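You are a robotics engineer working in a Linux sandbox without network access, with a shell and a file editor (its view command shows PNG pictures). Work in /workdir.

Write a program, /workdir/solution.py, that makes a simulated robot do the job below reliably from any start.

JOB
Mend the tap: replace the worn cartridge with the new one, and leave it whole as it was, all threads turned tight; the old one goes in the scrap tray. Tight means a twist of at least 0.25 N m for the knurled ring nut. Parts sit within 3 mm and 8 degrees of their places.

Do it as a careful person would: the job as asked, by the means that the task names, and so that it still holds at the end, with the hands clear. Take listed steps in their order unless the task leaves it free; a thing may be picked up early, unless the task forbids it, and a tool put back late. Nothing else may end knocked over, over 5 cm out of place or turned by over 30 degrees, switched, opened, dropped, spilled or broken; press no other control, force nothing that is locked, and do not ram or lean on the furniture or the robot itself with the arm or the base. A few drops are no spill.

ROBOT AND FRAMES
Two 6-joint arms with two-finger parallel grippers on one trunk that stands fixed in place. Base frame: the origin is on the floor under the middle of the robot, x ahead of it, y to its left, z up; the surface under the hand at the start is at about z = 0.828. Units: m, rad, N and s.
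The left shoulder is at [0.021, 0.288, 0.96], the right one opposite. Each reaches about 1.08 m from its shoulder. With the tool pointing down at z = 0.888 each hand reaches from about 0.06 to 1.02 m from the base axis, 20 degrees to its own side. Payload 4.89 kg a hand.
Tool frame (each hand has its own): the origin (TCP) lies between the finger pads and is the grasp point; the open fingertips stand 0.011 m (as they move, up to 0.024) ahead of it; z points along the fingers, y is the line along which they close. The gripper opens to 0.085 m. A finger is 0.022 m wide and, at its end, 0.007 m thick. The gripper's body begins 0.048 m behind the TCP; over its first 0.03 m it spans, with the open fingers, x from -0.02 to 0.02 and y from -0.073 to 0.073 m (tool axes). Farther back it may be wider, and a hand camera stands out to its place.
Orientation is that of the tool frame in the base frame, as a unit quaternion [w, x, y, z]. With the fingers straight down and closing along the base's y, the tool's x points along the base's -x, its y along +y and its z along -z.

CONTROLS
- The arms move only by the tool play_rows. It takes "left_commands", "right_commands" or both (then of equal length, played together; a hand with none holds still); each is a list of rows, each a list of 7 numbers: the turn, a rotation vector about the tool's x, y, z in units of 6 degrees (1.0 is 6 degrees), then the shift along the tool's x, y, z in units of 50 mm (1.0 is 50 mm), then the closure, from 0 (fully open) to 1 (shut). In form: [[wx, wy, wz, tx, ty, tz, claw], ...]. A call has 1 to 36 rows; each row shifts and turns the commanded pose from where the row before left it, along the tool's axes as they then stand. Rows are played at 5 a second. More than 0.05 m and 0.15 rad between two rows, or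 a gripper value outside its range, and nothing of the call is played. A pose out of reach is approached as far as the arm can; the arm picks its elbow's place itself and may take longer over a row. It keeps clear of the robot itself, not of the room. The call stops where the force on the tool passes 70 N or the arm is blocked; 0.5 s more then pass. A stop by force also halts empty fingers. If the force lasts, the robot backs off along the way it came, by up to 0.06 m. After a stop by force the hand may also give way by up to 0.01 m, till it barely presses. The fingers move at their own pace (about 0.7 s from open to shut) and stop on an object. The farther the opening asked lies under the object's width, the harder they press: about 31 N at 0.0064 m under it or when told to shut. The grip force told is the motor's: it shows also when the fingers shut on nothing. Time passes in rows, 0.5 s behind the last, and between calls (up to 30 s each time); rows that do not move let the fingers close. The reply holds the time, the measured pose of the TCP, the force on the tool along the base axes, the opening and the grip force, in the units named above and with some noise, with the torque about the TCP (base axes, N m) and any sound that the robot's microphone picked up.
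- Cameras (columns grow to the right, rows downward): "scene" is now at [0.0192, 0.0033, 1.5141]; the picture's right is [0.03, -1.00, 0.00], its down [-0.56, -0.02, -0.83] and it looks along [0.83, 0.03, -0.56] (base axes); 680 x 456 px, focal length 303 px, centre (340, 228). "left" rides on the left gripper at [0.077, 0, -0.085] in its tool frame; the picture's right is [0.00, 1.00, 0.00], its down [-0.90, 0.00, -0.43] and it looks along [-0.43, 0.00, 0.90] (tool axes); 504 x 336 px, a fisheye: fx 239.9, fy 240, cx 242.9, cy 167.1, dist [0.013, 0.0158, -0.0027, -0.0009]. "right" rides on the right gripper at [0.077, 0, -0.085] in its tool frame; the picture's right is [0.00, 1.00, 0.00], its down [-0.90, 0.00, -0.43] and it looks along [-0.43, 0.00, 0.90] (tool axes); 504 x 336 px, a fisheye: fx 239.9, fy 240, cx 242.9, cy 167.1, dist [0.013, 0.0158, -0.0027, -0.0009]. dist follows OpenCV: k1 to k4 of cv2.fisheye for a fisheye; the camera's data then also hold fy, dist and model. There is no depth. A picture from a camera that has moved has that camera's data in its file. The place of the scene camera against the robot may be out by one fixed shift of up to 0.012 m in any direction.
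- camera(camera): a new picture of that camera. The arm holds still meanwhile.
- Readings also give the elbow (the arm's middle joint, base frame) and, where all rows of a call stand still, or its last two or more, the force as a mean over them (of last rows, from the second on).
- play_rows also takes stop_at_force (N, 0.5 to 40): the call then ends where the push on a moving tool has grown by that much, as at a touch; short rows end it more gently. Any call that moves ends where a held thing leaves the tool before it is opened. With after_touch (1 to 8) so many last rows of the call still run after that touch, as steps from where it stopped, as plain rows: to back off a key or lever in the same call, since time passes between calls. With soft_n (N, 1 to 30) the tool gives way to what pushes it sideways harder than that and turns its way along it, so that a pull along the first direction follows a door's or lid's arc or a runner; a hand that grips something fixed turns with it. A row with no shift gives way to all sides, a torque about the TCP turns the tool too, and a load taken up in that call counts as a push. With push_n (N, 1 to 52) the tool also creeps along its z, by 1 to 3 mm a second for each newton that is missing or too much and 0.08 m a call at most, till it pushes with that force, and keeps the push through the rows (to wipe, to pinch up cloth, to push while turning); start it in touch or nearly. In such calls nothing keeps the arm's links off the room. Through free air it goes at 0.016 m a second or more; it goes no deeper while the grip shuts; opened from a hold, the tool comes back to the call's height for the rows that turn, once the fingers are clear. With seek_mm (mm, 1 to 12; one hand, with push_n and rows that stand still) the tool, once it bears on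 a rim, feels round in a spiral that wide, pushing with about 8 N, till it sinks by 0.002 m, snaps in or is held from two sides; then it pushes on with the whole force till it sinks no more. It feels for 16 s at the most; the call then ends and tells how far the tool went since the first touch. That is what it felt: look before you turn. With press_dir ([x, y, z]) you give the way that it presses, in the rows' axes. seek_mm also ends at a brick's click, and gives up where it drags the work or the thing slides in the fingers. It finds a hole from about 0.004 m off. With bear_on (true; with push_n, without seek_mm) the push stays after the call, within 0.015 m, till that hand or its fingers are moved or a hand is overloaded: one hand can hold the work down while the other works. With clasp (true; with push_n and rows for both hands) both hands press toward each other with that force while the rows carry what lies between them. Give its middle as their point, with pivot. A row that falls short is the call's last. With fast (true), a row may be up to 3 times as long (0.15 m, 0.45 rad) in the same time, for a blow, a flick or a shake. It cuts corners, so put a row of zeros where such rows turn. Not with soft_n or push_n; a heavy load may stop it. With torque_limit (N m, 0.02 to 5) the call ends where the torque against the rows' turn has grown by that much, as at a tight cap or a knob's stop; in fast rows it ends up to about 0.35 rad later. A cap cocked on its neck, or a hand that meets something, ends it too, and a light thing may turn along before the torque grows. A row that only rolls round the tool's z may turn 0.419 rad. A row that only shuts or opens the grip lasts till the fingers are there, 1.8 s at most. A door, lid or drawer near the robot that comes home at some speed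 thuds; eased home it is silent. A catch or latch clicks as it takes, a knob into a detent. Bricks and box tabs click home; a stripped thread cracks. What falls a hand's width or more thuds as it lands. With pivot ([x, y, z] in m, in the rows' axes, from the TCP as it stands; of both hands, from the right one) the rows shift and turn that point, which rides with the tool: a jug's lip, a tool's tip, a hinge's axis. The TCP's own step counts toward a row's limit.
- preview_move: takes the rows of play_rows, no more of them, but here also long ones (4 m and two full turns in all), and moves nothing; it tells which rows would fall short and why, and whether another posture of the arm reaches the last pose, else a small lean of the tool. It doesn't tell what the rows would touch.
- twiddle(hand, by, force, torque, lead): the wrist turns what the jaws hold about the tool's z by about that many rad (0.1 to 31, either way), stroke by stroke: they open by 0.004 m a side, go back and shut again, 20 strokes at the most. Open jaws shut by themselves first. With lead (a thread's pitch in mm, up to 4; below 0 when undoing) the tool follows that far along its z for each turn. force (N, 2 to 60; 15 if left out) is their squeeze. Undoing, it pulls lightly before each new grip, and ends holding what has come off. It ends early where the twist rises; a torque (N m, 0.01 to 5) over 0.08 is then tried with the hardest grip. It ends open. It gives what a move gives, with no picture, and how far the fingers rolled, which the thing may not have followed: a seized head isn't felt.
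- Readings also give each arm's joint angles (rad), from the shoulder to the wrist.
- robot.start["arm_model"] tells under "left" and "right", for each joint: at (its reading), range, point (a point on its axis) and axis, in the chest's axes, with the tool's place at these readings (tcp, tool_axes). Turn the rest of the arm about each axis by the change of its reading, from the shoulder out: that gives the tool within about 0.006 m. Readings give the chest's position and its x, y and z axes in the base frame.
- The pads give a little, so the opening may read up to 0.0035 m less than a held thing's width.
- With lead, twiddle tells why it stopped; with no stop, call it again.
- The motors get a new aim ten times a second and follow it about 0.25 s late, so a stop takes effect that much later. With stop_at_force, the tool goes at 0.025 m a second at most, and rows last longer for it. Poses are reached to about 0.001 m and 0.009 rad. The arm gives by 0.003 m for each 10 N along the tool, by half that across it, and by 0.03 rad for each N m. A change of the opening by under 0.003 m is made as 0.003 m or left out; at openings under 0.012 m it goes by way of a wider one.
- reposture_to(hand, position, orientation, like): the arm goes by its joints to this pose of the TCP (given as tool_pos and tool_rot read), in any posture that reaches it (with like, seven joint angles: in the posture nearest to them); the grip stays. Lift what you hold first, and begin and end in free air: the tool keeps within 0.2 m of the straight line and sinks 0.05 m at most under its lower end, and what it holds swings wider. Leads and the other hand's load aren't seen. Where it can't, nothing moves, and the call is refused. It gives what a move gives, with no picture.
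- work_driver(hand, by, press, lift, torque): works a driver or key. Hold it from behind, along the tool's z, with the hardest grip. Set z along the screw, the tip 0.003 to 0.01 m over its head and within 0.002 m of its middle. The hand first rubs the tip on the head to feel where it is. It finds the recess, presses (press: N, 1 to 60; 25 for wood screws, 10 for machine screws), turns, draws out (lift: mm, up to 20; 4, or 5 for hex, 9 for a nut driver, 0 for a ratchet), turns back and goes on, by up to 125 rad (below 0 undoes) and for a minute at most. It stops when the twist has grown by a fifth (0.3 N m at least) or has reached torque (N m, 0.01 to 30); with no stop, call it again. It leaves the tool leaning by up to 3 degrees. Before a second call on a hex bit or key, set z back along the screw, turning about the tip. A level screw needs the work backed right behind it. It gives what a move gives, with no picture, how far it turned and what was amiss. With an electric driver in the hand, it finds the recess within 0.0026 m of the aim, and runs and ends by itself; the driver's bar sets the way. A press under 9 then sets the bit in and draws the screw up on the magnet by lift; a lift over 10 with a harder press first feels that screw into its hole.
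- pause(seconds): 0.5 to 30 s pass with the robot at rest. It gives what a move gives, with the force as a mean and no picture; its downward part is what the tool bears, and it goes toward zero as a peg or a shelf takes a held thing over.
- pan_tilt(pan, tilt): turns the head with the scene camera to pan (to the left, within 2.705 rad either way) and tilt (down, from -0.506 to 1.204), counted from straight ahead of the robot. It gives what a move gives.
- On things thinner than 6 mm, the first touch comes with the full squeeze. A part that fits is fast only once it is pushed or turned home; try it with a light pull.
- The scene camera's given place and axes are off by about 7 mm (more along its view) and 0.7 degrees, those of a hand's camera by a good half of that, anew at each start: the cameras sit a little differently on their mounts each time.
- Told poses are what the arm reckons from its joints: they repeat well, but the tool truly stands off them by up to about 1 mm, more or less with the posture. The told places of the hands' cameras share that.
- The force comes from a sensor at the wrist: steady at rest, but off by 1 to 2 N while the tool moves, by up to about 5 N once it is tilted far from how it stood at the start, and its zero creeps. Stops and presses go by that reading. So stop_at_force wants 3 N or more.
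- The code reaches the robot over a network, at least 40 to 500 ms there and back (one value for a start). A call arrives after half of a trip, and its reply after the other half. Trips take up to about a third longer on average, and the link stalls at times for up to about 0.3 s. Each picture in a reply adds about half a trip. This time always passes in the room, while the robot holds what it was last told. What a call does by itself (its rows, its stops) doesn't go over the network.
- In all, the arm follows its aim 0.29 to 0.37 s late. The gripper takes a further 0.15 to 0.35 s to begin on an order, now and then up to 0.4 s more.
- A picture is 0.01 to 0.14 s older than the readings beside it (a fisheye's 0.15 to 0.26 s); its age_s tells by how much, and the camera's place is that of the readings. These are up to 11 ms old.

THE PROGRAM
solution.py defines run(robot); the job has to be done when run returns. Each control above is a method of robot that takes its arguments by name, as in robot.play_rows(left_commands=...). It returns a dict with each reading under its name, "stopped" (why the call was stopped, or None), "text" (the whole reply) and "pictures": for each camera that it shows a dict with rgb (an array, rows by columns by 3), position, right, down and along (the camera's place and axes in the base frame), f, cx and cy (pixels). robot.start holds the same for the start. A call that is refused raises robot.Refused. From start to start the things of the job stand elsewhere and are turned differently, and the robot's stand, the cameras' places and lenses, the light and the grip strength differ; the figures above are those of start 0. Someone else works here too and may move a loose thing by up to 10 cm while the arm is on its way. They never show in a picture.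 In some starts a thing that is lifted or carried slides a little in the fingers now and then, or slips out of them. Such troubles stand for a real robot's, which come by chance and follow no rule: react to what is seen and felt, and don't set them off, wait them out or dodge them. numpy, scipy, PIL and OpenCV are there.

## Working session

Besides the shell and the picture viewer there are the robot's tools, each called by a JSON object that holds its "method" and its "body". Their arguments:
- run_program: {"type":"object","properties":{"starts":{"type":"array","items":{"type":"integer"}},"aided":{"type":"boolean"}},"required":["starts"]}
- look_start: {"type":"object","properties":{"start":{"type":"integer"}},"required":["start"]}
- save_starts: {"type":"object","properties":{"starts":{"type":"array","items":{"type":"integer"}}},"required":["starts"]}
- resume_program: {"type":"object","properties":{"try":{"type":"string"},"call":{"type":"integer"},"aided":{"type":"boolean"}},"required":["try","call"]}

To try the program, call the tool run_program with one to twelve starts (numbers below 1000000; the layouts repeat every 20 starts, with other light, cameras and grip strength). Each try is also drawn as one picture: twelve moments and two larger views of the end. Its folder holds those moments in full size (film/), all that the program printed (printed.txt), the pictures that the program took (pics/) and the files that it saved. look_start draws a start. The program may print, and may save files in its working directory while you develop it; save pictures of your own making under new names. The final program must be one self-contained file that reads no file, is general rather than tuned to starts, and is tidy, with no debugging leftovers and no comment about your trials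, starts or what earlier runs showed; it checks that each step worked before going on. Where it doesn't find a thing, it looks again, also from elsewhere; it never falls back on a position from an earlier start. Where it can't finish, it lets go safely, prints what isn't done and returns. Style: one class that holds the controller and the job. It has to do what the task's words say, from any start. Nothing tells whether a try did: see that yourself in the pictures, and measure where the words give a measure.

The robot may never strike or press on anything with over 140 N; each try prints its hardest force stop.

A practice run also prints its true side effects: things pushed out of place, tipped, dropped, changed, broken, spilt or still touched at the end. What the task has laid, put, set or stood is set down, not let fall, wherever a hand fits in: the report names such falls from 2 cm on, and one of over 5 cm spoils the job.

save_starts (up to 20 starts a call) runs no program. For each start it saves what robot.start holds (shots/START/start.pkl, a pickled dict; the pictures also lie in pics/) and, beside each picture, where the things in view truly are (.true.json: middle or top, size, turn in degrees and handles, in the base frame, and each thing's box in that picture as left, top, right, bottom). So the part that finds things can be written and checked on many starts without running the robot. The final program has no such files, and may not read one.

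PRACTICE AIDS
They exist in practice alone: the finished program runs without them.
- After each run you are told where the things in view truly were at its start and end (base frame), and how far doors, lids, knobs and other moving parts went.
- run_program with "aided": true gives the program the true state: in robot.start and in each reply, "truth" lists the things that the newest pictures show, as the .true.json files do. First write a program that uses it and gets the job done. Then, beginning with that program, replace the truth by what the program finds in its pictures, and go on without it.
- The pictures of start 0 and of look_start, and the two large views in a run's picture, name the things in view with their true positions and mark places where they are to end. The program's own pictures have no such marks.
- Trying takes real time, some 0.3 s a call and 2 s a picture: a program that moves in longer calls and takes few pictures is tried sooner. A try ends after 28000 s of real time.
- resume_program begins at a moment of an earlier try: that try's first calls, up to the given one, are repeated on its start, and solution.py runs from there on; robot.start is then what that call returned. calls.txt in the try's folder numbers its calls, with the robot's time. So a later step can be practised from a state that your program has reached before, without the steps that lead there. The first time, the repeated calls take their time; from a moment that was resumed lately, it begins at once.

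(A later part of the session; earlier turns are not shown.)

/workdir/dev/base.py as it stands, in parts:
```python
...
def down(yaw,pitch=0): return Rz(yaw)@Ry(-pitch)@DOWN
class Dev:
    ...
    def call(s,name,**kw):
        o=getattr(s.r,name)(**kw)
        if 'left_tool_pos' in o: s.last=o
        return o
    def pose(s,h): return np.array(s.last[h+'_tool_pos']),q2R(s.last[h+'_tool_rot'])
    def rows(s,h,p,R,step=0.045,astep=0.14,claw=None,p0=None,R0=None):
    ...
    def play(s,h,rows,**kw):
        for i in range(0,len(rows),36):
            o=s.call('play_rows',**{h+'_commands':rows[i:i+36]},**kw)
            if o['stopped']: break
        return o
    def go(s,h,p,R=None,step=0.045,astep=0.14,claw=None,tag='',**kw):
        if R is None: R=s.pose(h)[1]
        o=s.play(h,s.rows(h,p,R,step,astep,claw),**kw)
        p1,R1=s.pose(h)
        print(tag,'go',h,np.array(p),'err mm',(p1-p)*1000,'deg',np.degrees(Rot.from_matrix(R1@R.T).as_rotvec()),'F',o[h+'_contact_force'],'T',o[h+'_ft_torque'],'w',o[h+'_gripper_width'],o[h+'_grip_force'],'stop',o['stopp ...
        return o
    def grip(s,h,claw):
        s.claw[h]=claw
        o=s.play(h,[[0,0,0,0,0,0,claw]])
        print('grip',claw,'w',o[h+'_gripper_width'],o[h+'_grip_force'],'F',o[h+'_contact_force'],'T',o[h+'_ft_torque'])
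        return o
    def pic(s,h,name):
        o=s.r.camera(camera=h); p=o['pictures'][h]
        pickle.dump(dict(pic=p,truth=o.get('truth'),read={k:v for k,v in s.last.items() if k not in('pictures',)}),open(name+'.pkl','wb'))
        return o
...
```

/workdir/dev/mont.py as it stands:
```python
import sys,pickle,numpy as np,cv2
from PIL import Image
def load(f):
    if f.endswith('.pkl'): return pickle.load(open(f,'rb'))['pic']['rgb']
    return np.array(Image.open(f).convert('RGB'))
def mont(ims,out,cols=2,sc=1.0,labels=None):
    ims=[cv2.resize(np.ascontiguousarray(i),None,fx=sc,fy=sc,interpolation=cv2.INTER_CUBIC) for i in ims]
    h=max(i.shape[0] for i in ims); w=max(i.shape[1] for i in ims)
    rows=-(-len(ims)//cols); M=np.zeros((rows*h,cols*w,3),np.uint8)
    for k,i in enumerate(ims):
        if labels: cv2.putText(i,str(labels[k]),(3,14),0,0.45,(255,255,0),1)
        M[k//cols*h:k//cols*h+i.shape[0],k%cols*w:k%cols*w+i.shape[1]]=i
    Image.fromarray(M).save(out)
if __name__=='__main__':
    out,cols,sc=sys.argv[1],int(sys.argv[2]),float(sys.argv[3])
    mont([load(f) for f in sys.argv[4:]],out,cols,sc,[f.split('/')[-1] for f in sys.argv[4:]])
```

{"method": "resume_program", "body": {"try": "runs/003_start0", "call": 33, "aided": true}}

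```text
start 0: the program ran to its end; ended at 122 s after 20 calls; force stops 0; side effects: none; picture: runs/004_start0/film.png
truly, at the start (base frame, m): spare mixer tap middle [0.641, -0.061, 0.895], turned -92.0 degrees; new cartridge middle [0.626, 0.15, 0.868], turned 168.0 degrees; cover dome middle [0.672, -0.062, 0.964], turned -92.0 degrees; tap lever middle [0.639, -0.061, 0.999], turned -92.0 degrees; scrap tray top [0.573, -0.257, 0.832], turned -104.0 degrees; scrap tray middle [0.573, -0.257, 0.843], turned -104.0 degrees; rechargeable battery middle [0.78, -0.25, 0.853], turned -80.0 degrees
truly, at the end (base frame, m): spare mixer tap middle [0.641, -0.061, 0.895], turned -92.0 degrees; new cartridge middle [0.626, 0.15, 0.868], turned 168.0 degrees; knurled ring nut middle [0.672, -0.062, 0.962], turned -93.0 degrees; cover dome middle [0.58, 0.21, 0.847], turned -92.0 degrees; tap lever middle [0.627, 0.273, 0.849], turned -94.0 degrees; worn cartridge middle [0.67, -0.062, 0.964], turned -92.0 degrees; scrap tray top [0.573, -0.257, 0.832], turned -104.0 degrees; silver ring middle [0.78, -0.09, 0.832], turned -90.0 degrees; reading glasses middle [0.81, 0.05, 0.849], turned -78.0 degrees; rechargeable battery middle [0.8, -0.215, 0.853], turned -80.0 degrees; rechargeable battery middle [0.78, -0.25, 0.853], turned -80.0 degrees; scrap tray middle [0.573, -0.257, 0.843], turned -104.0 degrees; rinsing cup middle [0.9, -0.17, 0.874], turned -90.0 degrees; scent oil bottle middle [0.95, -0.07, 0.861], turned -80.0 degrees; battery tester test button middle [0.796, -0.334, 0.851], slid to -0.0 (shut 0.0, open 0.003); tap parts tray middle [0.621, 0.234, 0.834], turned -82.0 degrees
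truly, parts that move: wax warmer heat dial turns from 0 (shut) to 180 (open) degrees: 0 at the start, 0 to 0 on the way, 0 at the end; top centre bench drawer slides from 0 (shut) to 380 (open) mm: 0 at the start, 0 to 0 on the way, 0 at the end; middle centre bench drawer slides from 0 (shut) to 380 (open) mm: 0 at the start, 0 to 0 on the way, 0 at the end; scent diffuser mist button slides from 0 (shut) to 3 (open) mm: -0 at the start, -0 to -0 on the way, -0 at the end; battery tester test button slides from 0 (shut) to 3 (open) mm: -0 at the start, -0 to -0 on the way, -0 at the end
 stopped in row 4 (left hand): the force on the tool changed by as much as was asked; the commanded pose now lies on the row's line, as far along as the tool got pics []
grip 0.0 w 0.0851 0.1 F [-0.2, 0.6, 0.1] T [-0.07, -0.03, 0.0]
 go left [0.58 0.21 0.95] err mm [ 0.4  0.2 -0.4] deg [-0.1205 -0.3416 -0.5206] F [-0.2, 0.4, -0.3] T [-0.04, -0.03, -0.02] w 0.0851 0.1 stop None pics []
 go left [0.58 0.21 1.06] err mm [-0.4  0.   0.5] deg [0.4602 0.1066 0.2813] F [0.0, 0.5, -0.1] T [-0.07, 0.01, -0.01] w 0.0851 0.1 stop None pics []
 go left [ 0.672 -0.062  1.04 ] err mm [-0.1 -0.5  1.4] deg [ 0.1186  0.2271 -0.0624] F [0.0, 0.1, 0.3] T [-0.03, 0.0, 0.01] w 0.0851 0.1 stop None pics []
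[0.6719, -0.0625, 1.0412] [-0.002, 0.018, 1.0, 0.0] [0.494, 0.707, 0.0, 0.862, 1.567, 1.569, 0.457]
[0.6719, -0.0625, 1.0412] [-0.002, 0.018, 1.0, 0.0] [0.494, 0.707, 0.0, 0.862, 1.567, 1.569, 0.457]
[0.6719, -0.0625, 1.0412] [-0.002, 0.018, 1.0, 0.0] [0.494, 0.707, 0.0, 0.862, 1.567, 1.569, 0.457]
[0.6719, -0.0625, 1.0412] [-0.002, 0.018, 1.0, 0.0] [0.494, 0.707, 0.0, 0.862, 1.567, 1.569, 0.457]
 go left [ 0.672 -0.062  0.971] err mm [ 0.4 -0.3 -0.3] deg [-0.4642 -0.3357 -0.0624] F [0.1, 0.4, 0.4] T [-0.06, 0.01, 0.0] w 0.0851 0.1 stop None pics []
grip 1.0 w 0.0485 30.3 F [0.2, 3.4, 0.4] T [-0.02, 0.18, -0.01]
time_s: 121.4
left_tool_pos: [0.6718, -0.0616, 0.9729]
left_tool_rot: [0.004, 0.022, 1.0, -0.006]
left_contact_force: [-0.2, 0.4, -0.1]
left_mean force: [-0.26, 0.21, -0.18]
left_ft_torque: [-0.04, -0.05, 0.01]
left_gripper_width: 0.0728
left_grip_force: 0.1
left_joint angles: [0.49, 0.712, 0.0, 1.035, 1.759, 1.562, 0.449]
left_elbow: [0.3008, 0.283, 1.282]
right_tool_pos: [0.4499, -0.4496, 1.2004]
right_tool_rot: [0.0, 0.0, 1.0, 0.001]
right_contact_force: [-0.4, -0.6, -0.2]
right_mean force: [-0.1, -0.42, -0.23]
right_ft_torque: [0.1, -0.06, 0.02]
right_gripper_width: 0.0851
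right_grip_force: 0.0
right_joint angles: [-0.426, -0.281, 0.0, 1.662, 1.381, 1.569, -0.426]
right_elbow: [-0.0439, -0.3649, 1.3679]
chest position: [-0.0, -0.0001, 0.9599]
chest axes: [[1.0, 0.0, 0.0], [0.0, 1.0, 0.0], [0.0, 0.0, 1.0]]
head pan, tilt: [0.031, 0.593]
fingers rolled: -6.283
strokes: 4
[{'name': 'knurled ring nut', 'centre': [0.672, -0.062, 0.962], 'size': [0.049, 0.049, 0.016], 'yaw': -93.0, 'tilt': 0, 'foot_top_z': [0.954, 0.97]}]
[{'name': 'knurled ring nut', 'centre': [0.672, -0.062, 0.962], 'size': [0.049, 0.049, 0.016], 'yaw': -93.0, 'tilt': 0, 'foot_top_z': [0.954, 0.97]}]
```

```bash
cd /workdir; r=runs/004_start0; cat $r/calls.txt | tail -22; python3 dev/mont.py view/a.png 3 1.2 $r/h[1-5].pkl; python3 - <<'EOF'
import sys; sys.path.insert(0,'dev')
from mont import *
r='runs/004_start0/'
mont([load(r+'h2.pkl')[90:230,160:330],load(r+'h3.pkl')[160:300,160:330],load(r+'h5.pkl')[160:300,160:330]],'view/b.png',3,3.5)
EOF
```

```text
32 51.4 s play_rows
33 52.7 s play_rows
34 54.9 s play_rows
35 57.4 s play_rows
36 59.5 s play_rows
37 61.9 s play_rows
38 63.8 s play_rows
39 65.5 s play_rows
40 66.0 s camera
41 67.9 s play_rows
42 70.5 s play_rows
43 70.9 s camera
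44 72.5 s play_rows
45 73.8 s play_rows
46 75.1 s play_rows
47 76.4 s play_rows
48 78.4 s play_rows
49 78.8 s camera
50 81.8 s play_rows
51 82.3 s camera
52 121.4 s twiddle
53 121.8 s camera
```

View /workdir/view/a.png

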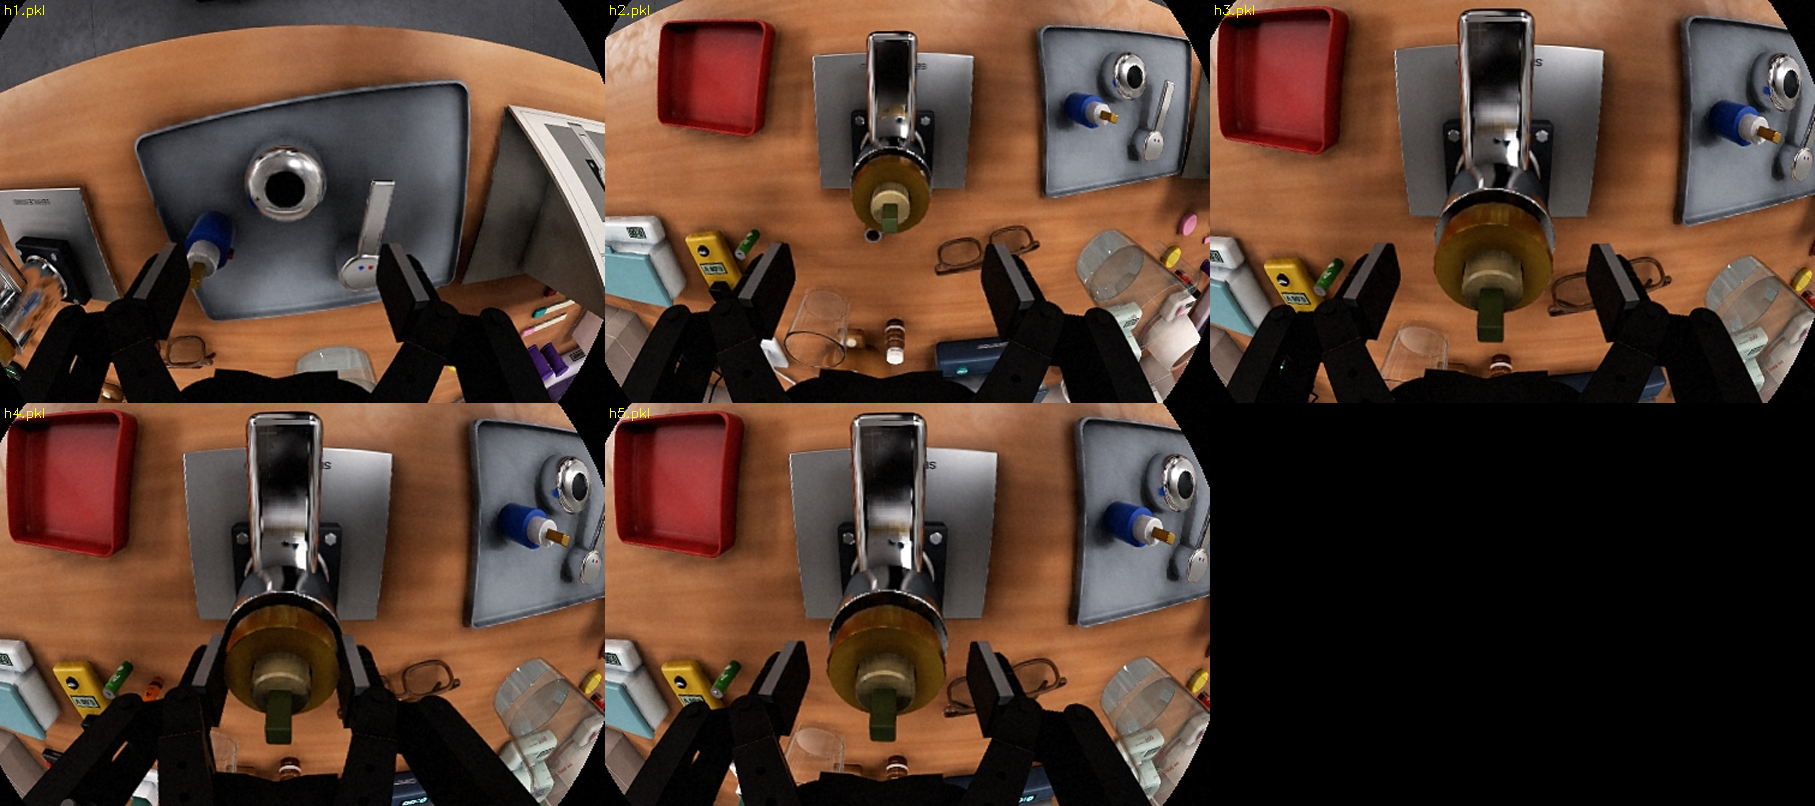

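View /workdir/view/b.png

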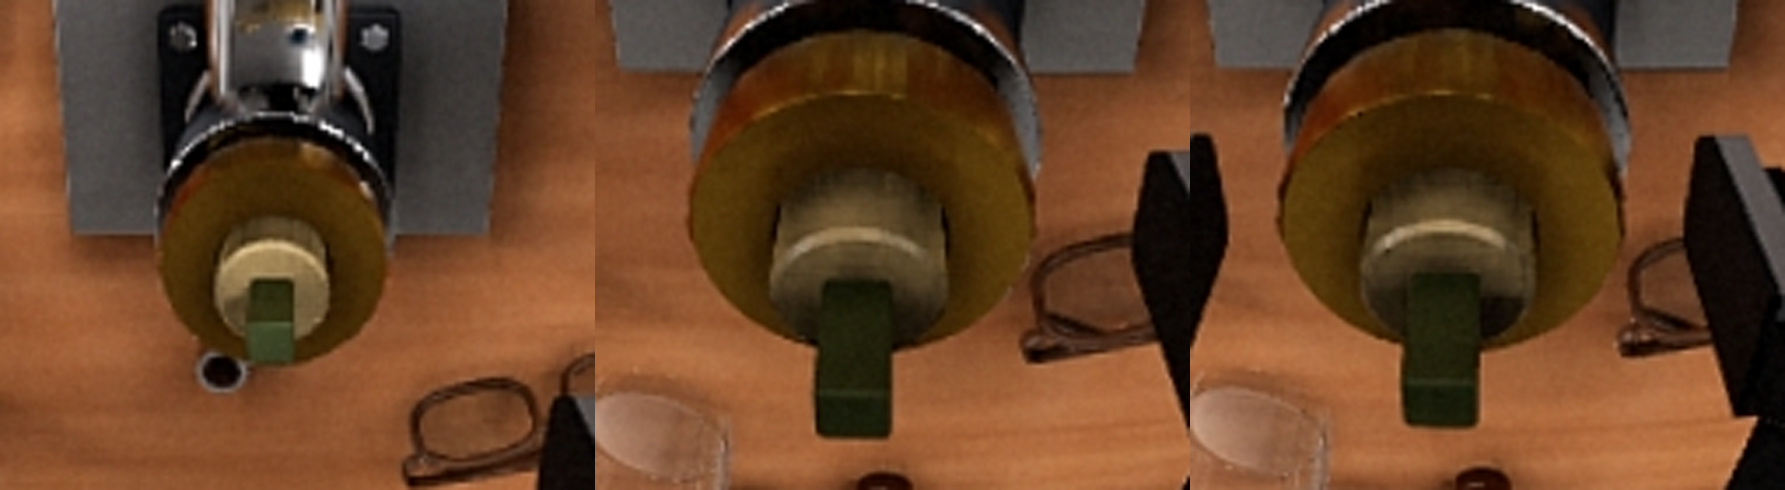

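```bash
cd /workdir; cat > dev/e4.py <<'EOF'
def short(o,h):
    return [l for l in o['text'].split('\n') if not l.startswith(('right','chest','head','left_elbow'))]
def run(robot):
    d=Dev(robot); h='left'
    T=np.array([0.672,-0.062,0.0]); yaw=np.radians(-2)
    for i in range(6):
        o=d.call('twiddle',hand=h,by=-6.28,force=30,torque=1.0,lead=-1.5); print(short(o,h)); print({k:v for k,v in o.items() if not k.startswith(('left','right','text','truth','chest'))})
        print([t for t in o['truth'] if 'nut' in t['name']])
        if o[h+'_grip_force']>3: break
    d.claw[h]=1.0
    o=d.pic(h,'i1')
    R=d.pose(h)[1]
    d.go(h,T+[0,0,0.985],R,step=0.005,stop_at_force=6)
    d.go(h,T+[0,0,1.06],R,step=0.02)
    o=d.pic(h,'i2')
    P=np.array([0.555,0.30,0])
    P=np.array([0.69,0.195,0])
    d.go(h,P+[0,0,1.07],down(np.pi/2))
    d.go(h,P+[0,0,0.875],down(np.pi/2))
    o=d.go(h,P+[0,0,0.83],down(np.pi/2),step=0.01,stop_at_force=4)
    d.grip(h,0.25)
    d.go(h,P+[0,0,0.95])
    o=d.pic(h,'i3'); print([t for t in o['truth'] if 'nut' in t['name']])
    d.go(h,P+[0,0,1.06],down(yaw))
    d.go(h,T+[0,0,1.03],down(yaw),claw=0)
    o=d.pic(h,'i4')
    d.go(h,T+[0,0,0.985],down(yaw),claw=0.4)
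    o=d.pic(h,'i5')
    d.grip(h,1)
    for i in range(8):
        o=d.go(h,T+[0,0,0.985+0.003*(i+1)],down(yaw)); 
    d.go(h,T+[0,0,1.06],down(yaw),step=0.02)
    o=d.pic(h,'i6')
    S=np.array([0.573,-0.257,0])
    d.go(h,S+[0,0,1.06],down(yaw))
    d.go(h,S+[0,0,0.91],down(yaw))
    o=d.go(h,S+[0,0,0.86],down(yaw),step=0.01,stop_at_force=4)
    d.grip(h,0.4)
    d.go(h,S+[0,0,0.97],down(yaw))
    o=d.pic(h,'i7')
    d.go(h,S+[0,0,1.06],down(yaw))
    d.go(h,T+[0,0,1.02],down(yaw),claw=0)
    o=d.pic(h,'i8')
    d.go(h,T+[0.06,0,1.0],down(yaw),claw=0)
    o=d.pic(h,'i9')
    d.go(h,T+[0,0,1.0],down(yaw+2.5),claw=0)
    o=d.pic(h,'i10')
EOF
cat dev/base.py dev/e4.py > solution.py
```

```text
(no output)
```

{"method": "resume_program", "body": {"try": "runs/004_start0", "call": 52, "aided": true}}

```text
start 0: the program ran to its end; ended at 483 s after 45 calls; force stops 0; side effects: none; picture: runs/005_start0/film.png
truly, at the start (base frame, m): spare mixer tap middle [0.641, -0.061, 0.895], turned -92.0 degrees; new cartridge middle [0.626, 0.15, 0.868], turned 168.0 degrees; cover dome middle [0.672, -0.062, 0.964], turned -92.0 degrees; tap lever middle [0.639, -0.061, 0.999], turned -92.0 degrees; scrap tray top [0.573, -0.257, 0.832], turned -104.0 degrees; scrap tray middle [0.573, -0.257, 0.843], turned -104.0 degrees; rechargeable battery middle [0.78, -0.25, 0.853], turned -80.0 degrees
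truly, at the end (base frame, m): spare mixer tap middle [0.642, -0.068, 0.895], turned -82.0 degrees; new cartridge middle [0.627, 0.15, 0.868], turned 168.0 degrees; knurled ring nut middle [0.691, 0.195, 0.84], turned -126.0 degrees; cover dome middle [0.581, 0.209, 0.847], turned -92.0 degrees; tap lever middle [0.628, 0.272, 0.849], turned -93.0 degrees; worn cartridge middle [0.573, -0.259, 0.868], turned -83.0 degrees; scrap tray top [0.573, -0.257, 0.832], turned -104.0 degrees; silver ring middle [0.78, -0.09, 0.832], turned -90.0 degrees; reading glasses middle [0.81, 0.05, 0.849], turned -78.0 degrees; rechargeable battery middle [0.8, -0.215, 0.853], turned -80.0 degrees; rechargeable battery middle [0.78, -0.25, 0.853], turned -80.0 degrees; scrap tray middle [0.573, -0.257, 0.843], turned -104.0 degrees; rinsing cup middle [0.9, -0.17, 0.874], turned -90.0 degrees; scent oil bottle cap middle [0.95, -0.07, 0.893], turned -80.0 degrees; scent oil bottle middle [0.95, -0.07, 0.861], turned -80.0 degrees; battery tester test button middle [0.796, -0.334, 0.851], slid to -0.0 (shut 0.0, open 0.003)
truly, parts that move: battery tester test button slides from 0 (shut) to 3 (open) mm: -0 at the start, -0 to -0 on the way, -0 at the end; top centre bench drawer slides from 0 (shut) to 380 (open) mm: 0 at the start, 0 to 0 on the way, 0 at the end; middle centre bench drawer slides from 0 (shut) to 380 (open) mm: 0 at the start, 0 to 0 on the way, 0 at the end; scent diffuser mist button slides from 0 (shut) to 3 (open) mm: -0 at the start, -0 to -0 on the way, -0 at the end; wax warmer heat dial turns from 0 (shut) to 180 (open) degrees: 0 at the start, 0 to 0 on the way, 0 at the end; ultraviolet box lid turns from 0 (shut) to 100 (open) degrees: -0 at the start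, -0 to -0 on the way, -0 at the end; top right bench drawer slides from 0 (shut) to 380 (open) mm: 0 at the start, 0 to 0 on the way, 0 at the end
T [0.1, -0.16, -0.1] w 0.0289 30.7 stop None pics []
 go left [ 0.672 -0.062  0.997] err mm [-0.3 -3.4 -2.8] deg [-0.3497 -0.3377  0.2813] F [7.0, 2.0, -3.0] T [-0.1, -0.35, 0.0] w 0.0289 31.1 stop None pics []
 go left [ 0.672 -0.062  1.   ] err mm [-0.3 -3.  -0.2] deg [-0.5768 -0.2191 -0.0624] F [6.8, -5.7, -3.9] T [-0.41, -0.42, 0.04] w 0.0279 30.7 stop None pics []
 go left [ 0.672 -0.062  1.003] err mm [-0.8 -0.9  0.1] deg [0.008  0.4582 0.0521] F [6.4, -8.8, -4.4] T [-0.24, -0.31, 0.03] w 0.0232 30.7 stop None pics []
 go left [ 0.672 -0.062  1.006] err mm [-0.4  0.6 -0.3] deg [ 0.004   0.2291 -0.0624] F [4.9, -6.7, -4.5] T [-0.32, -0.22, 0.0] w 0.0232 30.9 stop None pics []
 go left [ 0.672 -0.062  1.009] err mm [-0.4  0.9  1. ] deg [ 0.1226  0.4562 -0.0624] F [1.6, -4.3, -1.6] T [-0.32, -0.14, 0.0] w 0.0232 30.7 stop None pics []
 go left [ 0.672 -0.062  1.06 ] err mm [-0.5  0.6  0.4] deg [ 0.5728 -0.01   -0.0624] F [0.0, 0.3, -0.6] T [-0.01, -0.01, 0.0] w 0.0232 30.9 stop None pics []
 go left [ 0.573 -0.257  1.06 ] err mm [-0.2 -0.3 -0.4] deg [ 0.2271 -0.1186 -0.0624] F [0.1, 0.8, -0.6] T [-0.1, 0.02, 0.02] w 0.0232 30.5 stop None pics []
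 go left [ 0.573 -0.257  0.91 ] err mm [-0.4 -0.1  0.8] deg [-0.1126  0.1166 -0.0624] F [-0.1, 0.6, 0.1] T [-0.06, -0.04, 0.02] w 0.0232 30.9 stop None pics []
 go left [ 0.573 -0.257  0.86 ] err mm [ 0.6 -0.2 35.3] deg [-0.2271  0.1186 -0.0624] F [0.1, -0.1, 0.5] T [-0.08, -0.05, 0.0] w 0.0228 30.9 stop stopped in row 3 (left hand): the force on the tool changed by as much as was asked; the commanded pose now lies on the row's line, as far along as the tool got pics []
grip 0.4 w 0.0507 0.1 F [-0.2, 0.4, 0.2] T [-0.06, -0.03, 0.0]
 go left [ 0.573 -0.257  0.97 ] err mm [-0.2  0.   0.2] deg [-0.2291  0.004  -0.0624] F [-0.2, 0.6, -0.2] T [-0.07, -0.03, 0.01] w 0.0507 0.0 stop None pics []
 go left [ 0.573 -0.257  1.06 ] err mm [-0.2 -0.9 -0.5] deg [-0.1206 -0.3417  0.0521] F [-0.1, 0.7, -0.3] T [-0.07, -0.03, 0.0] w 0.0507 0.1 stop None pics []
 go left [ 0.672 -0.062  1.02 ] err mm [-0.6  1.3  1.2] deg [ 0.1146 -0.002   0.2813] F [0.1, 1.1, 0.1] T [-0.11, -0.01, 0.01] w 0.0851 0.1 stop None pics []
 go left [ 0.732 -0.062  1.   ] err mm [-0.6 -0.7 -0.5] deg [ 0.3457  0.1086 -0.177 ] F [-0.2, 0.3, 0.3] T [-0.04, -0.05, 0.02] w 0.0851 0.1 stop None pics []
 go left [ 0.672 -0.062  1.   ] err mm [ 0.2 -0.2  0. ] deg [-0.1781  0.1841  0.1156] F [-0.1, 0.6, 0.1] T [-0.04, -0.02, 0.01] w 0.0851 0.1 stop None pics []
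```

```bash
cd /workdir; r=runs/005_start0; cut -c1-520 $r/printed.txt | head -42; python3 dev/mont.py view/a.png 3 1.2 $r/i[1-9].pkl
```

```text
['time_s: 162.6', 'left_tool_pos: [0.6718, -0.0616, 0.9743]', 'left_tool_rot: [0.006, 0.026, 1.0, -0.009]', 'left_contact_force: [-0.1, 0.4, 0.2]', 'left_mean force: [-0.23, 0.34, -0.17]', 'left_ft_torque: [-0.05, -0.02, 0.02]', 'left_gripper_width: 0.0728', 'left_grip_force: 0.0', 'left_joint angles: [0.49, 0.707, 0.0, 1.04, 1.766, 1.56, 0.44]', 'fingers rolled: -6.283', 'strokes: 4']
{'stopped': None, 'time_s': 162.6, 'head pan, tilt': [0.031, 0.593], 'fingers rolled': -6.283, 'strokes': 4, 'pictures': {}}
[{'name': 'knurled ring nut', 'centre': [0.672, -0.062, 0.964], 'size': [0.049, 0.049, 0.016], 'yaw': -93.0, 'tilt': 0, 'foot_top_z': [0.956, 0.972]}]
['time_s: 204.6', 'left_tool_pos: [0.6717, -0.0617, 0.9763]', 'left_tool_rot: [0.009, 0.029, 1.0, -0.002]', 'left_contact_force: [-0.4, 0.2, 0.0]', 'left_mean force: [-0.43, 0.16, -0.13]', 'left_ft_torque: [-0.01, -0.07, 0.0]', 'left_gripper_width: 0.0728', 'left_grip_force: 0.0', 'left_joint angles: [0.496, 0.709, 0.0, 1.031, 1.759, 1.576, 0.436]', 'fingers rolled: -6.283', 'strokes: 4']
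{'stopped': None, 'time_s': 204.6, 'head pan, tilt': [0.031, 0.593], 'fingers rolled': -6.283, 'strokes': 4, 'pictures': {}}
[{'name': 'knurled ring nut', 'centre': [0.672, -0.062, 0.965], 'size': [0.049, 0.049, 0.016], 'yaw': -93.0, 'tilt': 0, 'foot_top_z': [0.957, 0.973]}]
['time_s: 268.6', 'left_tool_pos: [0.672, -0.0611, 0.9783]', 'left_tool_rot: [0.01, 0.165, 0.986, 0.0]', 'left_contact_force: [0.0, 0.2, -0.2]', 'left_mean force: [-0.22, 0.2, -0.18]', 'left_ft_torque: [-0.02, -0.01, 0.01]', 'left_gripper_width: 0.0728', 'left_grip_force: 0.1', 'left_joint angles: [0.496, 0.707, 0.0, 1.03, 1.754, 1.576, 0.164]', 'fingers rolled: -5.568', 'strokes: 7', 'stopped: it turns too hard, or the strokes slip, at about 0.82 N m']
{'stopped': 'it turns too hard, or the strokes slip, at about 0.82 N m', 'time_s': 268.6, 'head pan, tilt': [0.031, 0.593], 'fingers rolled': -5.568, 'strokes': 7, 'pictures': {}}
[{'name': 'knurled ring nut', 'centre': [0.672, -0.061, 0.965], 'size': [0.049, 0.049, 0.016], 'yaw': 174.0, 'tilt': 0, 'foot_top_z': [0.957, 0.973]}]
['time_s: 324.1', 'left_tool_pos: [0.6704, -0.0581, 0.9809]', 'left_tool_rot: [0.007, 0.193, 0.981, 0.002]', 'left_contact_force: [-0.3, 0.5, 0.2]', 'left_mean force: [-0.24, 0.56, 0.1]', 'left_ft_torque: [-0.06, -0.06, 0.01]', 'left_gripper_width: 0.0739', 'left_grip_force: 0.1', 'left_joint angles: [0.494, 0.702, 0.0, 1.03, 1.744, 1.58, 0.103]', 'fingers rolled: -6.283', 'strokes: 5']
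{'stopped': None, 'time_s': 324.1, 'head pan, tilt': [0.031, 0.593], 'fingers rolled': -6.283, 'strokes': 5, 'pictures': {}}
[{'name': 'knurled ring nut', 'centre': [0.671, -0.058, 0.965], 'size': [0.049, 0.049, 0.016], 'yaw': -179.0, 'tilt': 0, 'foot_top_z': [0.957, 0.973]}]
['time_s: 378.5', 'left_tool_pos: [0.6698, -0.0564, 0.9829]', 'left_tool_rot: [0.005, 0.192, 0.981, 0.005]', 'left_contact_force: [-0.2, 0.2, 0.0]', 'left_mean force: [-0.24, 0.23, 0.12]', 'left_ft_torque: [-0.01, -0.05, 0.0]', 'left_gripper_width: 0.0732', 'left_grip_force: 0.1', 'left_joint angles: [0.494, 0.7, 0.0, 1.025, 1.731, 1.585, 0.105]', 'fingers rolled: -6.283', 'strokes: 6']
{'stopped': None, 'time_s': 378.5, 'head pan, tilt': [0.031, 0.593], 'fingers rolled': -6.283, 'strokes': 6, 'pictures': {}}
[{'name': 'knurled ring nut', 'centre': [0.67, -0.056, 0.965], 'size': [0.049, 0.049, 0.016], 'yaw': -90.0, 'tilt': 0, 'foot_top_z': [0.957, 0.973]}]
['time_s: 419.1', 'left_tool_pos: [0.6702, -0.0562, 0.9889]', 'left_tool_rot: [0.005, 0.198, 0.98, 0.007]', 'left_contact_force: [-0.2, 0.5, -0.7]', 'left_ft_torque: [-0.06, -0.05, 0.0]', 'left_gripper_width: 0.0496', 'left_grip_force: 30.6', 'left_joint angles: [0.494, 0.7, 0.0, 1.012, 1.716, 1.588, 0.094]', 'fingers rolled: -6.283', 'strokes: 4', 'stopped: it has come off its thread and is still held']
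{'stopped': 'it has come off its thread and is still held', 'time_s': 419.1, 'head pan, tilt': [0.031, 0.593], 'fingers rolled': -6.283, 'strokes': 4, 'pictures': {}}
[{'name': 'knurled ring nut', 'centre': [0.67, -0.056, 0.97], 'size': [0.049, 0.049, 0.016], 'yaw': 121.0, 'tilt': 0, 'foot_top_z': [0.962, 0.979]}]
 go left [ 0.672 -0.062  0.985] err mm [-1.6  4.4  3.3] deg [0.135  0.0896 0.0014] F [-0.2, 1.4, 0.3] T [-0.02, -0.05, 0.0] w 0.0496 31.0 stop stopped in row 2 (left hand): the force on the tool changed by as much as was asked; the commanded pose now lies on the row's line, as far along as the tool got pics []
 go left [ 0.672 -0.062  1.06 ] err mm [-0.4 -0.1 -0.5] deg [ 0.0006  0.0008 -0.1123] F [-0.2, 0.2, -0.4] T [-0.02, -0.05, 0.0] w 0.0496 30.1 stop None pics []
 go left [0.69  0.195 1.07 ] err mm [ 0.1  0.2 -0.5] deg [-0.     -0.1621 -0.1621] F [-0.3, 0.1, -0.1] T [0.01, -0.07, 0.0] w 0.0496 30.3 stop None pics []
 go left [0.69  0.195 0.875] err mm [ 0.1 -0.1  1.4] deg [0.     0.1621 0.3242] F [0.1, 0.3, -0.1] T [-0.03, 0.0, 0.02] w 0.0496 31.0 stop None pics []
 go left [0.69  0.195 0.83 ] err mm [-0.7 -0.3 28.2] deg [0.     0.1621 0.3242] F [-0.3, 0.0, 0.8] T [-0.02, -0.09, 0.01] w 0.0496 30.8 stop stopped in row 3 (left hand): the force on the tool changed by as much as was asked; the commanded pose now lies on the row's line, as far along as the tool got pics []
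grip 0.25 w 0.0636 0.0 F [-1.0, 0.4, 1.6] T [-0.06, -0.12, 0.02]
 go left [0.69  0.195 0.95 ] err mm [-0.2  0.3 -0.6] deg [0. 0. 0.] F [-0.3, 0.5, -0.1] T [-0.05, -0.06, -0.01] w 0.0636 0.0 stop None pics []
[{'name': 'knurled ring nut', 'centre': [0.691, 0.195, 0.84], 'size': [0.049, 0.049, 0.016], 'yaw': -126.0, 'tilt': 0, 'foot_top_z': [0.832, 0.848]}]
 go left [0.69  0.195 1.06 ] err mm [-0.3  0.8  0. ] deg [-0.2351 -0.3397 -0.0624] F [-0.3, 0.6, -0.1] T [-0.07, -0.03, -0.01] w 0.0636 0.1 stop None pics []
 go left [ 0.672 -0.062  1.03 ] err mm [-0.3  0.   0.3] deg [0.2351 0.3397 0.0521] F [-0.2, 0.2, 0.2] T [-0.03, -0.04, 0.01] w 0.0851 0.0 stop None pics []
 go left [ 0.672 -0.062  0.985] err mm [-0.2  0.  -0.8] deg [ 0.1126 -0.1166 -0.0624] F [-0.2, 0.0, 0.5] T [0.02, -0.07, 0.01] w 0.0511 0.0 stop None pics []
grip 1 w 0.0289 30.9 F [-2.6, 16.2, 9.9] T [0.06, 0.04, -0.02]
 go left [ 0.672 -0.062  0.988] err mm [1.2 1.7 2.8] deg [ 0.7998 -0.1285 -0.2915] F [-3.0, 20.7, 16.1] T [0.32, 0.14, -0.06] w 0.0289 31.2 stop None pics []
 go left [ 0.672 -0.062  0.991] err mm [1.3 0.3 0.1] deg [ 0.1166  0.1126 -0.0624] F [2.2, 21.7, 16.1] T [0.48, -0.02, -0.06] w 0.0289 31.5 stop None pics []
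 go left [ 0.672 -0.062  0.994] err mm [ 0.3 -3.2 -5.9] deg [-1.0369 -0.3257 -0.177 ] F [3.7, 11.8, 4.0] T [0.1, -0.16, -0.1] w 0.0289 30.7 stop None pics []
 go left [ 0.672 -0.062  0.997] err mm [-0.3 -3.4 -2.8] deg [-0.3497 -0.3377  0.2813] F [7.0, 2.0, -3.0] T [-0.1, -0.35, 0.0] w 0.0289 31.1 stop None pics []
 go left [ 0.672 -0.062  1.   ] err mm [-0.3 -3.  -0.2] deg [-0.5768 -0.2191 -0.0624] F [6.8, -5.7, -3.9] T [-0.41, -0.42, 0.04] w 0.0279 30.7 stop None pics []
 go left [ 0.672 -0.062  1.003] err mm [-0.8 -0.9  0.1] deg [0.008  0.4582 0.0521] F [6.4, -8.8, -4.4] T [-0.24, -0.31, 0.03] w 0.0232 30.7 stop None pics []
 go left [ 0.672 -0.062  1.006] err mm [-0.4  0.6 -0.3] deg [ 0.004   0.2291 -0.0624] F [4.9, -6.7, -4.5] T [-0.32, -0.22, 0.0] w 0.0232 30.9 stop None pics []
 go left [ 0.672 -0.062  1.009] err mm [-0.4  0.9  1. ] deg [ 0.1226  0.4562 -0.0624] F [1.6, -4.3, -1.6] T [-0.32, -0.14, 0.0] w 0.0232 30.7 stop None pics []
 go left [ 0.672 -0.062  1.06 ] err mm [-0.5  0.6  0.4] deg [ 0.5728 -0.01   -0.0624] F [0.0, 0.3, -0.6] T [-0.01, -0.01, 0.0] w 0.0232 30.9 stop None pics []
 go left [ 0.573 -0.257  1.06 ] err mm [-0.2 -0.3 -0.4] deg [ 0.2271 -0.1186 -0.0624] F [0.1, 0.8, -0.6] T [-0.1, 0.02, 0.02] w 0.0232 30.5 stop None pics []
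 go left [ 0.573 -0.257  0.91 ] err mm [-0.4 -0.1  0.8] deg [-0.1126  0.1166 -0.0624] F [-0.1, 0.6, 0.1] T [-0.06, -0.04, 0.02] w 0.0232 30.9 stop None pics []
 go left [ 0.573 -0.257  0.86 ] err mm [ 0.6 -0.2 35.3] deg [-0.2271  0.1186 -0.0624] F [0.1, -0.1, 0.5] T [-0.08, -0.05, 0.0] w 0.0228 30.9 stop stopped in row 3 (left hand): the force on the tool changed by as much as was asked; the commanded pose now lies on the row's line, as far along as the tool got pics []
```

View /workdir/view/a.png

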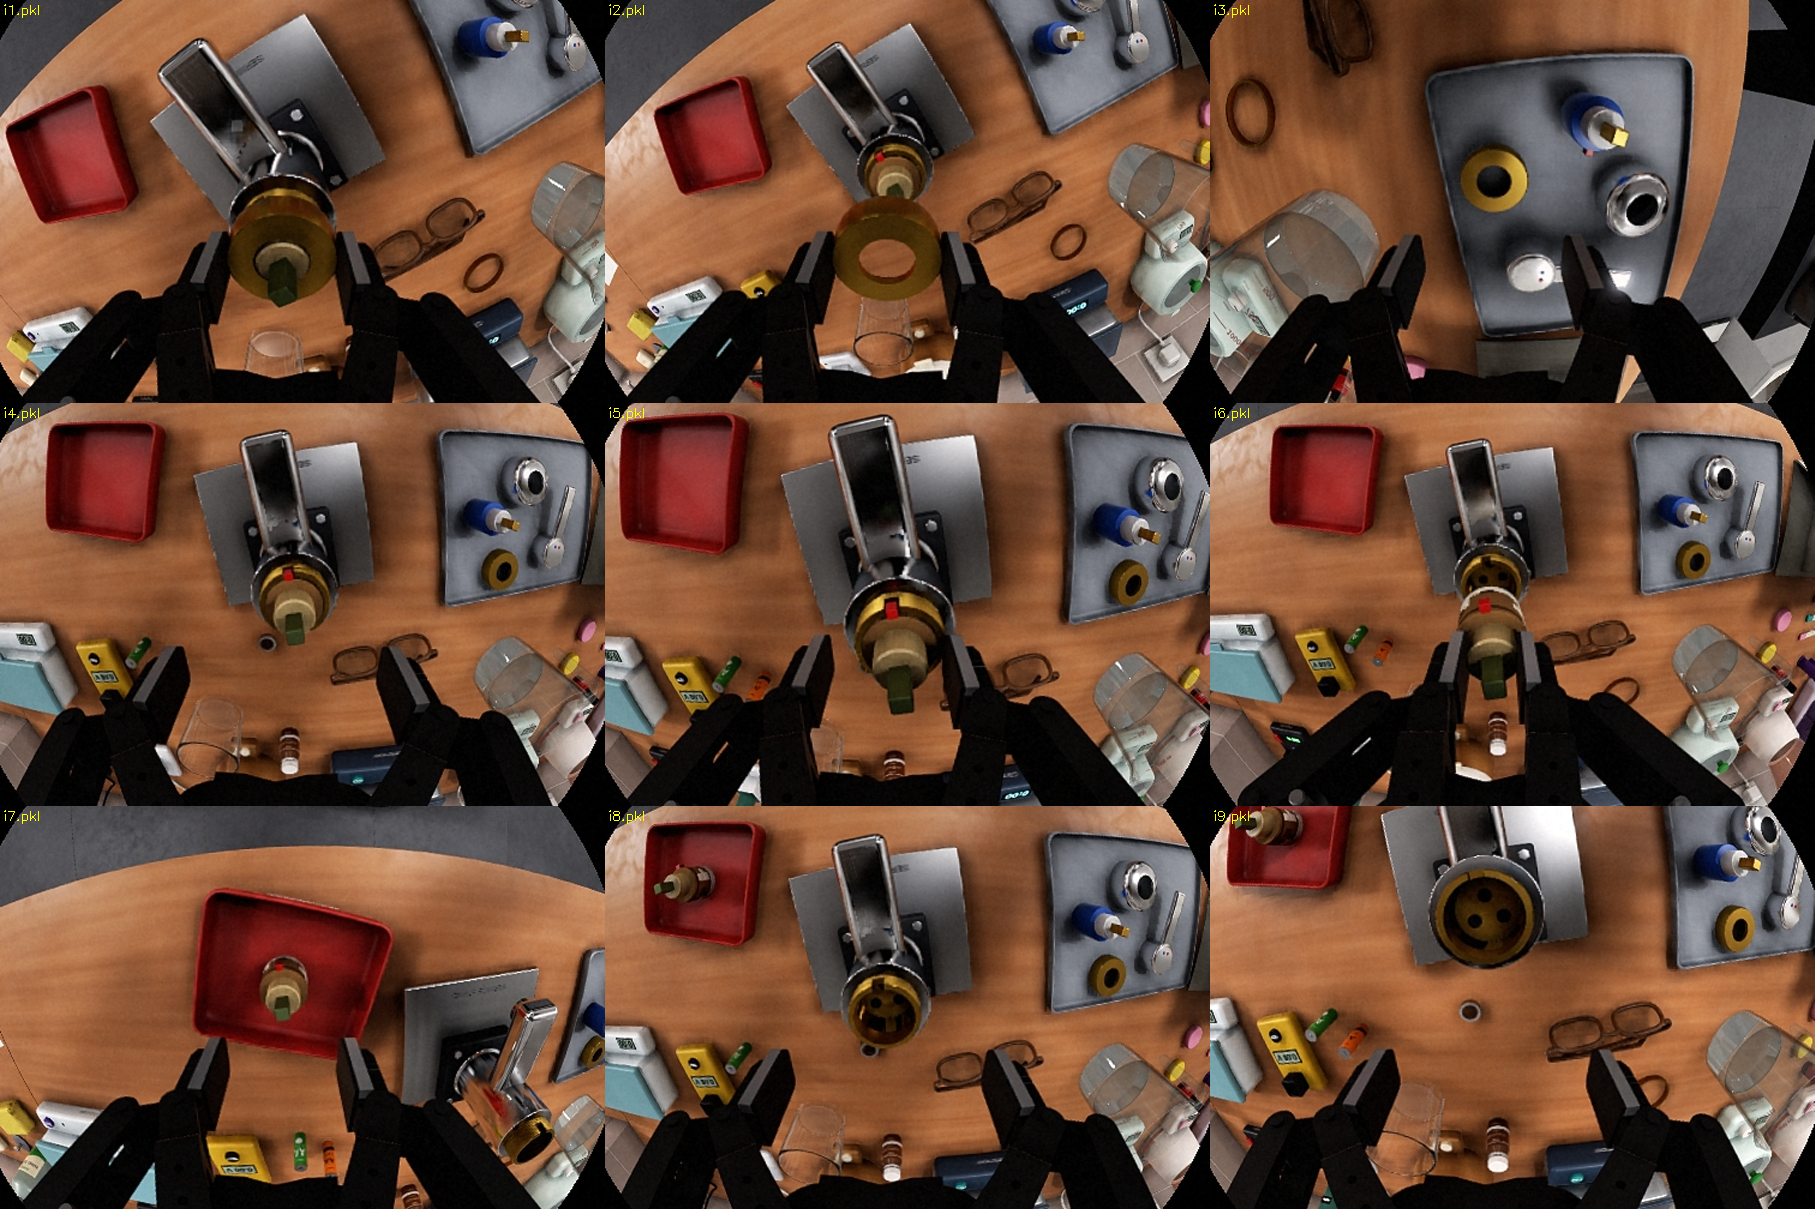

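```bash
cd /workdir; cat > dev/e5.py <<'EOF'
def run(robot):
    d=Dev(robot); h='left'
    pc,Rc=d.pose(h)
    def mv(p,R,**kw):
        nonlocal pc,Rc
        p=np.array(p,float)
        o=d.play(h,d.rows(h,p,R,p0=pc,R0=Rc,**kw)); pc,Rc=p,R
        p1,R1=d.pose(h)
        print(p,'err',(p1-p)*1000,np.degrees(Rot.from_matrix(R1@R.T).as_rotvec()),o[h+'_joint angles'],o['time_s'])
    T=np.array([0.672,-0.062,1.1])
    d.go('right',[0.45,-0.45,1.2],down(0))
    mv(T,down(0))
    for k in range(2):
        mv(T+[0,0,0.03],down(0)); mv(T,down(0))
        mv(T+[0.03,0,0],down(0)); mv(T,down(0))
        mv(T+[0,0.03,0],down(0)); mv(T,down(0))
    for k in range(1,7): mv(T+[0.0003*k,0,0],down(0))
    for k in range(1,7): mv(T+[0.0018,0.0003*k,0],down(0))
    for k in range(1,7): mv(T+[0.0018,0.0018,-0.001*k],down(0))
    for k in range(1,5): mv(T,down(0.5*k))
    for k in range(1,5): mv(T,down(2+0.004*k))
    for k in range(3): mv(T,down(0))
EOF
cat dev/base.py dev/e5.py > solution.py
```

```text
(no output)
```

{"method": "run_program", "body": {"starts": [0], "aided": true}}

```text
start 0: the program ran to its end; ended at 65 s after 43 calls; force stops 0; side effects: none; picture: runs/006_start0/film.png
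truly, at the start (base frame, m): spare mixer tap middle [0.641, -0.061, 0.895], turned -92.0 degrees; new cartridge middle [0.626, 0.15, 0.868], turned 168.0 degrees; cover dome middle [0.672, -0.062, 0.964], turned -92.0 degrees; tap lever middle [0.639, -0.061, 0.999], turned -92.0 degrees; scrap tray top [0.573, -0.257, 0.832], turned -104.0 degrees; scrap tray middle [0.573, -0.257, 0.843], turned -104.0 degrees; rechargeable battery middle [0.78, -0.25, 0.853], turned -80.0 degrees
truly, at the end (base frame, m): spare mixer tap middle [0.641, -0.061, 0.895], turned -92.0 degrees; new cartridge middle [0.626, 0.15, 0.868], turned 168.0 degrees; cover dome middle [0.672, -0.062, 0.964], turned -92.0 degrees; tap lever middle [0.639, -0.061, 0.999], turned -92.0 degrees; scrap tray top [0.573, -0.257, 0.832], turned -104.0 degrees; silver ring middle [0.78, -0.09, 0.832], turned -90.0 degrees; reading glasses middle [0.81, 0.05, 0.849], turned -78.0 degrees; rechargeable battery middle [0.8, -0.215, 0.853], turned -80.0 degrees; rechargeable battery middle [0.78, -0.25, 0.853], turned -80.0 degrees; scrap tray middle [0.573, -0.257, 0.843], turned -104.0 degrees; scent oil bottle cap middle [0.95, -0.07, 0.893], turned -80.0 degrees; rinsing cup middle [0.9, -0.17, 0.874], turned -90.0 degrees; scent oil bottle middle [0.95, -0.07, 0.861], turned -80.0 degrees; tap parts tray middle [0.621, 0.234, 0.834], turned -82.0 degrees; battery tester middle [0.83, -0.33, 0.848], turned -84.0 degrees; brass bangle middle [0.915, 0.13, 0.832], turned -90.0 degrees
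truly, parts that move: scent diffuser lid turns from 0 (shut) to 110 (open) degrees: -0 at the start, -0 to -0 on the way, -0 at the end
0.] [0.492, 0.724, 0.0, 0.682, 1.407, 1.571, 0.492] 31.4
[ 0.6738 -0.0611  1.1   ] err [-0.  -0.5  0.1] [0. 0. 0.] [0.492, 0.724, 0.0, 0.682, 1.407, 1.571, 0.492] 32.7
[ 0.6738 -0.0608  1.1   ] err [-0.  -0.8  0.1] [0. 0. 0.] [0.492, 0.724, 0.0, 0.682, 1.407, 1.571, 0.492] 34.0
[ 0.6738 -0.0605  1.1   ] err [-0.  -0.1  0.3] [0. 0. 0.] [0.492, 0.723, 0.0, 0.688, 1.408, 1.571, 0.492] 35.4
[ 0.6738 -0.0602  1.1   ] err [-0.  -0.4  0.2] [0. 0. 0.] [0.492, 0.723, 0.0, 0.686, 1.408, 1.571, 0.492] 36.7
[ 0.6738 -0.0602  1.099 ] err [-0.1 -0.2 -0.1] [0. 0. 0.] [0.492, 0.721, 0.0, 0.691, 1.412, 1.571, 0.492] 38.0
[ 0.6738 -0.0602  1.098 ] err [-0.1 -0.5  0.2] [0. 0. 0.] [0.492, 0.721, 0.0, 0.695, 1.415, 1.571, 0.492] 39.3
[ 0.6738 -0.0602  1.097 ] err [-0.1 -0.5  0.2] [0. 0. 0.] [0.492, 0.721, 0.0, 0.698, 1.419, 1.571, 0.492] 40.6
[ 0.6738 -0.0602  1.096 ] err [-0.  -0.4 -0.1] [0. 0. 0.] [0.492, 0.719, 0.0, 0.702, 1.421, 1.571, 0.492] 42.0
[ 0.6738 -0.0602  1.095 ] err [-0.  -0.4  0.2] [0. 0. 0.] [0.492, 0.719, 0.0, 0.705, 1.424, 1.571, 0.492] 43.3
[ 0.6738 -0.0602  1.094 ] err [-0.1 -0.5  0.2] [0. 0. 0.] [0.492, 0.719, 0.0, 0.707, 1.428, 1.571, 0.492] 44.6
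[ 0.672 -0.062  1.1  ] err [-0.2 -0.4 -0.2] [ 0.      0.     -0.0473] [0.496, 0.721, 0.0, 0.689, 1.41, 1.571, 0.995] 46.5
[ 0.672 -0.062  1.1  ] err [-0.2 -0.4 -0.1] [0.     0.     0.0898] [0.496, 0.721, 0.0, 0.689, 1.41, 1.571, 1.497] 48.5
[ 0.672 -0.062  1.1  ] err [-0.2 -0.4 -0.1] [ 0.      0.     -0.0779] [0.496, 0.723, 0.0, 0.688, 1.408, 1.571, 1.995] 50.4
[ 0.672 -0.062  1.1  ] err [-0.1 -0.3  0.1] [ 0.  0. -0.] [0.494, 0.723, 0.0, 0.688, 1.408, 1.571, 2.494] 52.3
[ 0.672 -0.062  1.1  ] err [-0.2 -0.4  0.1] [ 0.      0.     -0.2292] [0.494, 0.723, 0.0, 0.688, 1.408, 1.571, 2.494] 53.6
[ 0.672 -0.062  1.1  ] err [-0.2 -0.3  0.1] [ 0.      0.     -0.0451] [0.494, 0.723, 0.0, 0.688, 1.408, 1.571, 2.503] 55.0
[ 0.672 -0.062  1.1  ] err [-0.2 -0.3  0.1] [ 0.      0.     -0.2127] [0.494, 0.723, 0.0, 0.688, 1.408, 1.571, 2.503] 56.3
[ 0.672 -0.062  1.1  ] err [-0.2 -0.3  0. ] [0.     0.     0.0679] [0.494, 0.723, 0.0, 0.688, 1.408, 1.571, 2.512] 57.6
[ 0.672 -0.062  1.1  ] err [-0.2 -0.3  0.1] [-0.1146  0.      0.1146] [0.494, 0.719, 0.0, 0.691, 1.412, 1.571, 0.496] 61.8
[ 0.672 -0.062  1.1  ] err [-0.2 -0.3  0. ] [-0.1146  0.      0.2292] [0.494, 0.719, 0.0, 0.691, 1.412, 1.571, 0.497] 63.1
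[ 0.672 -0.062  1.1  ] err [-0.2 -0.3  0. ] [-0.1146  0.      0.2292] [0.494, 0.719, 0.0, 0.691, 1.412, 1.571, 0.497] 64.4
```

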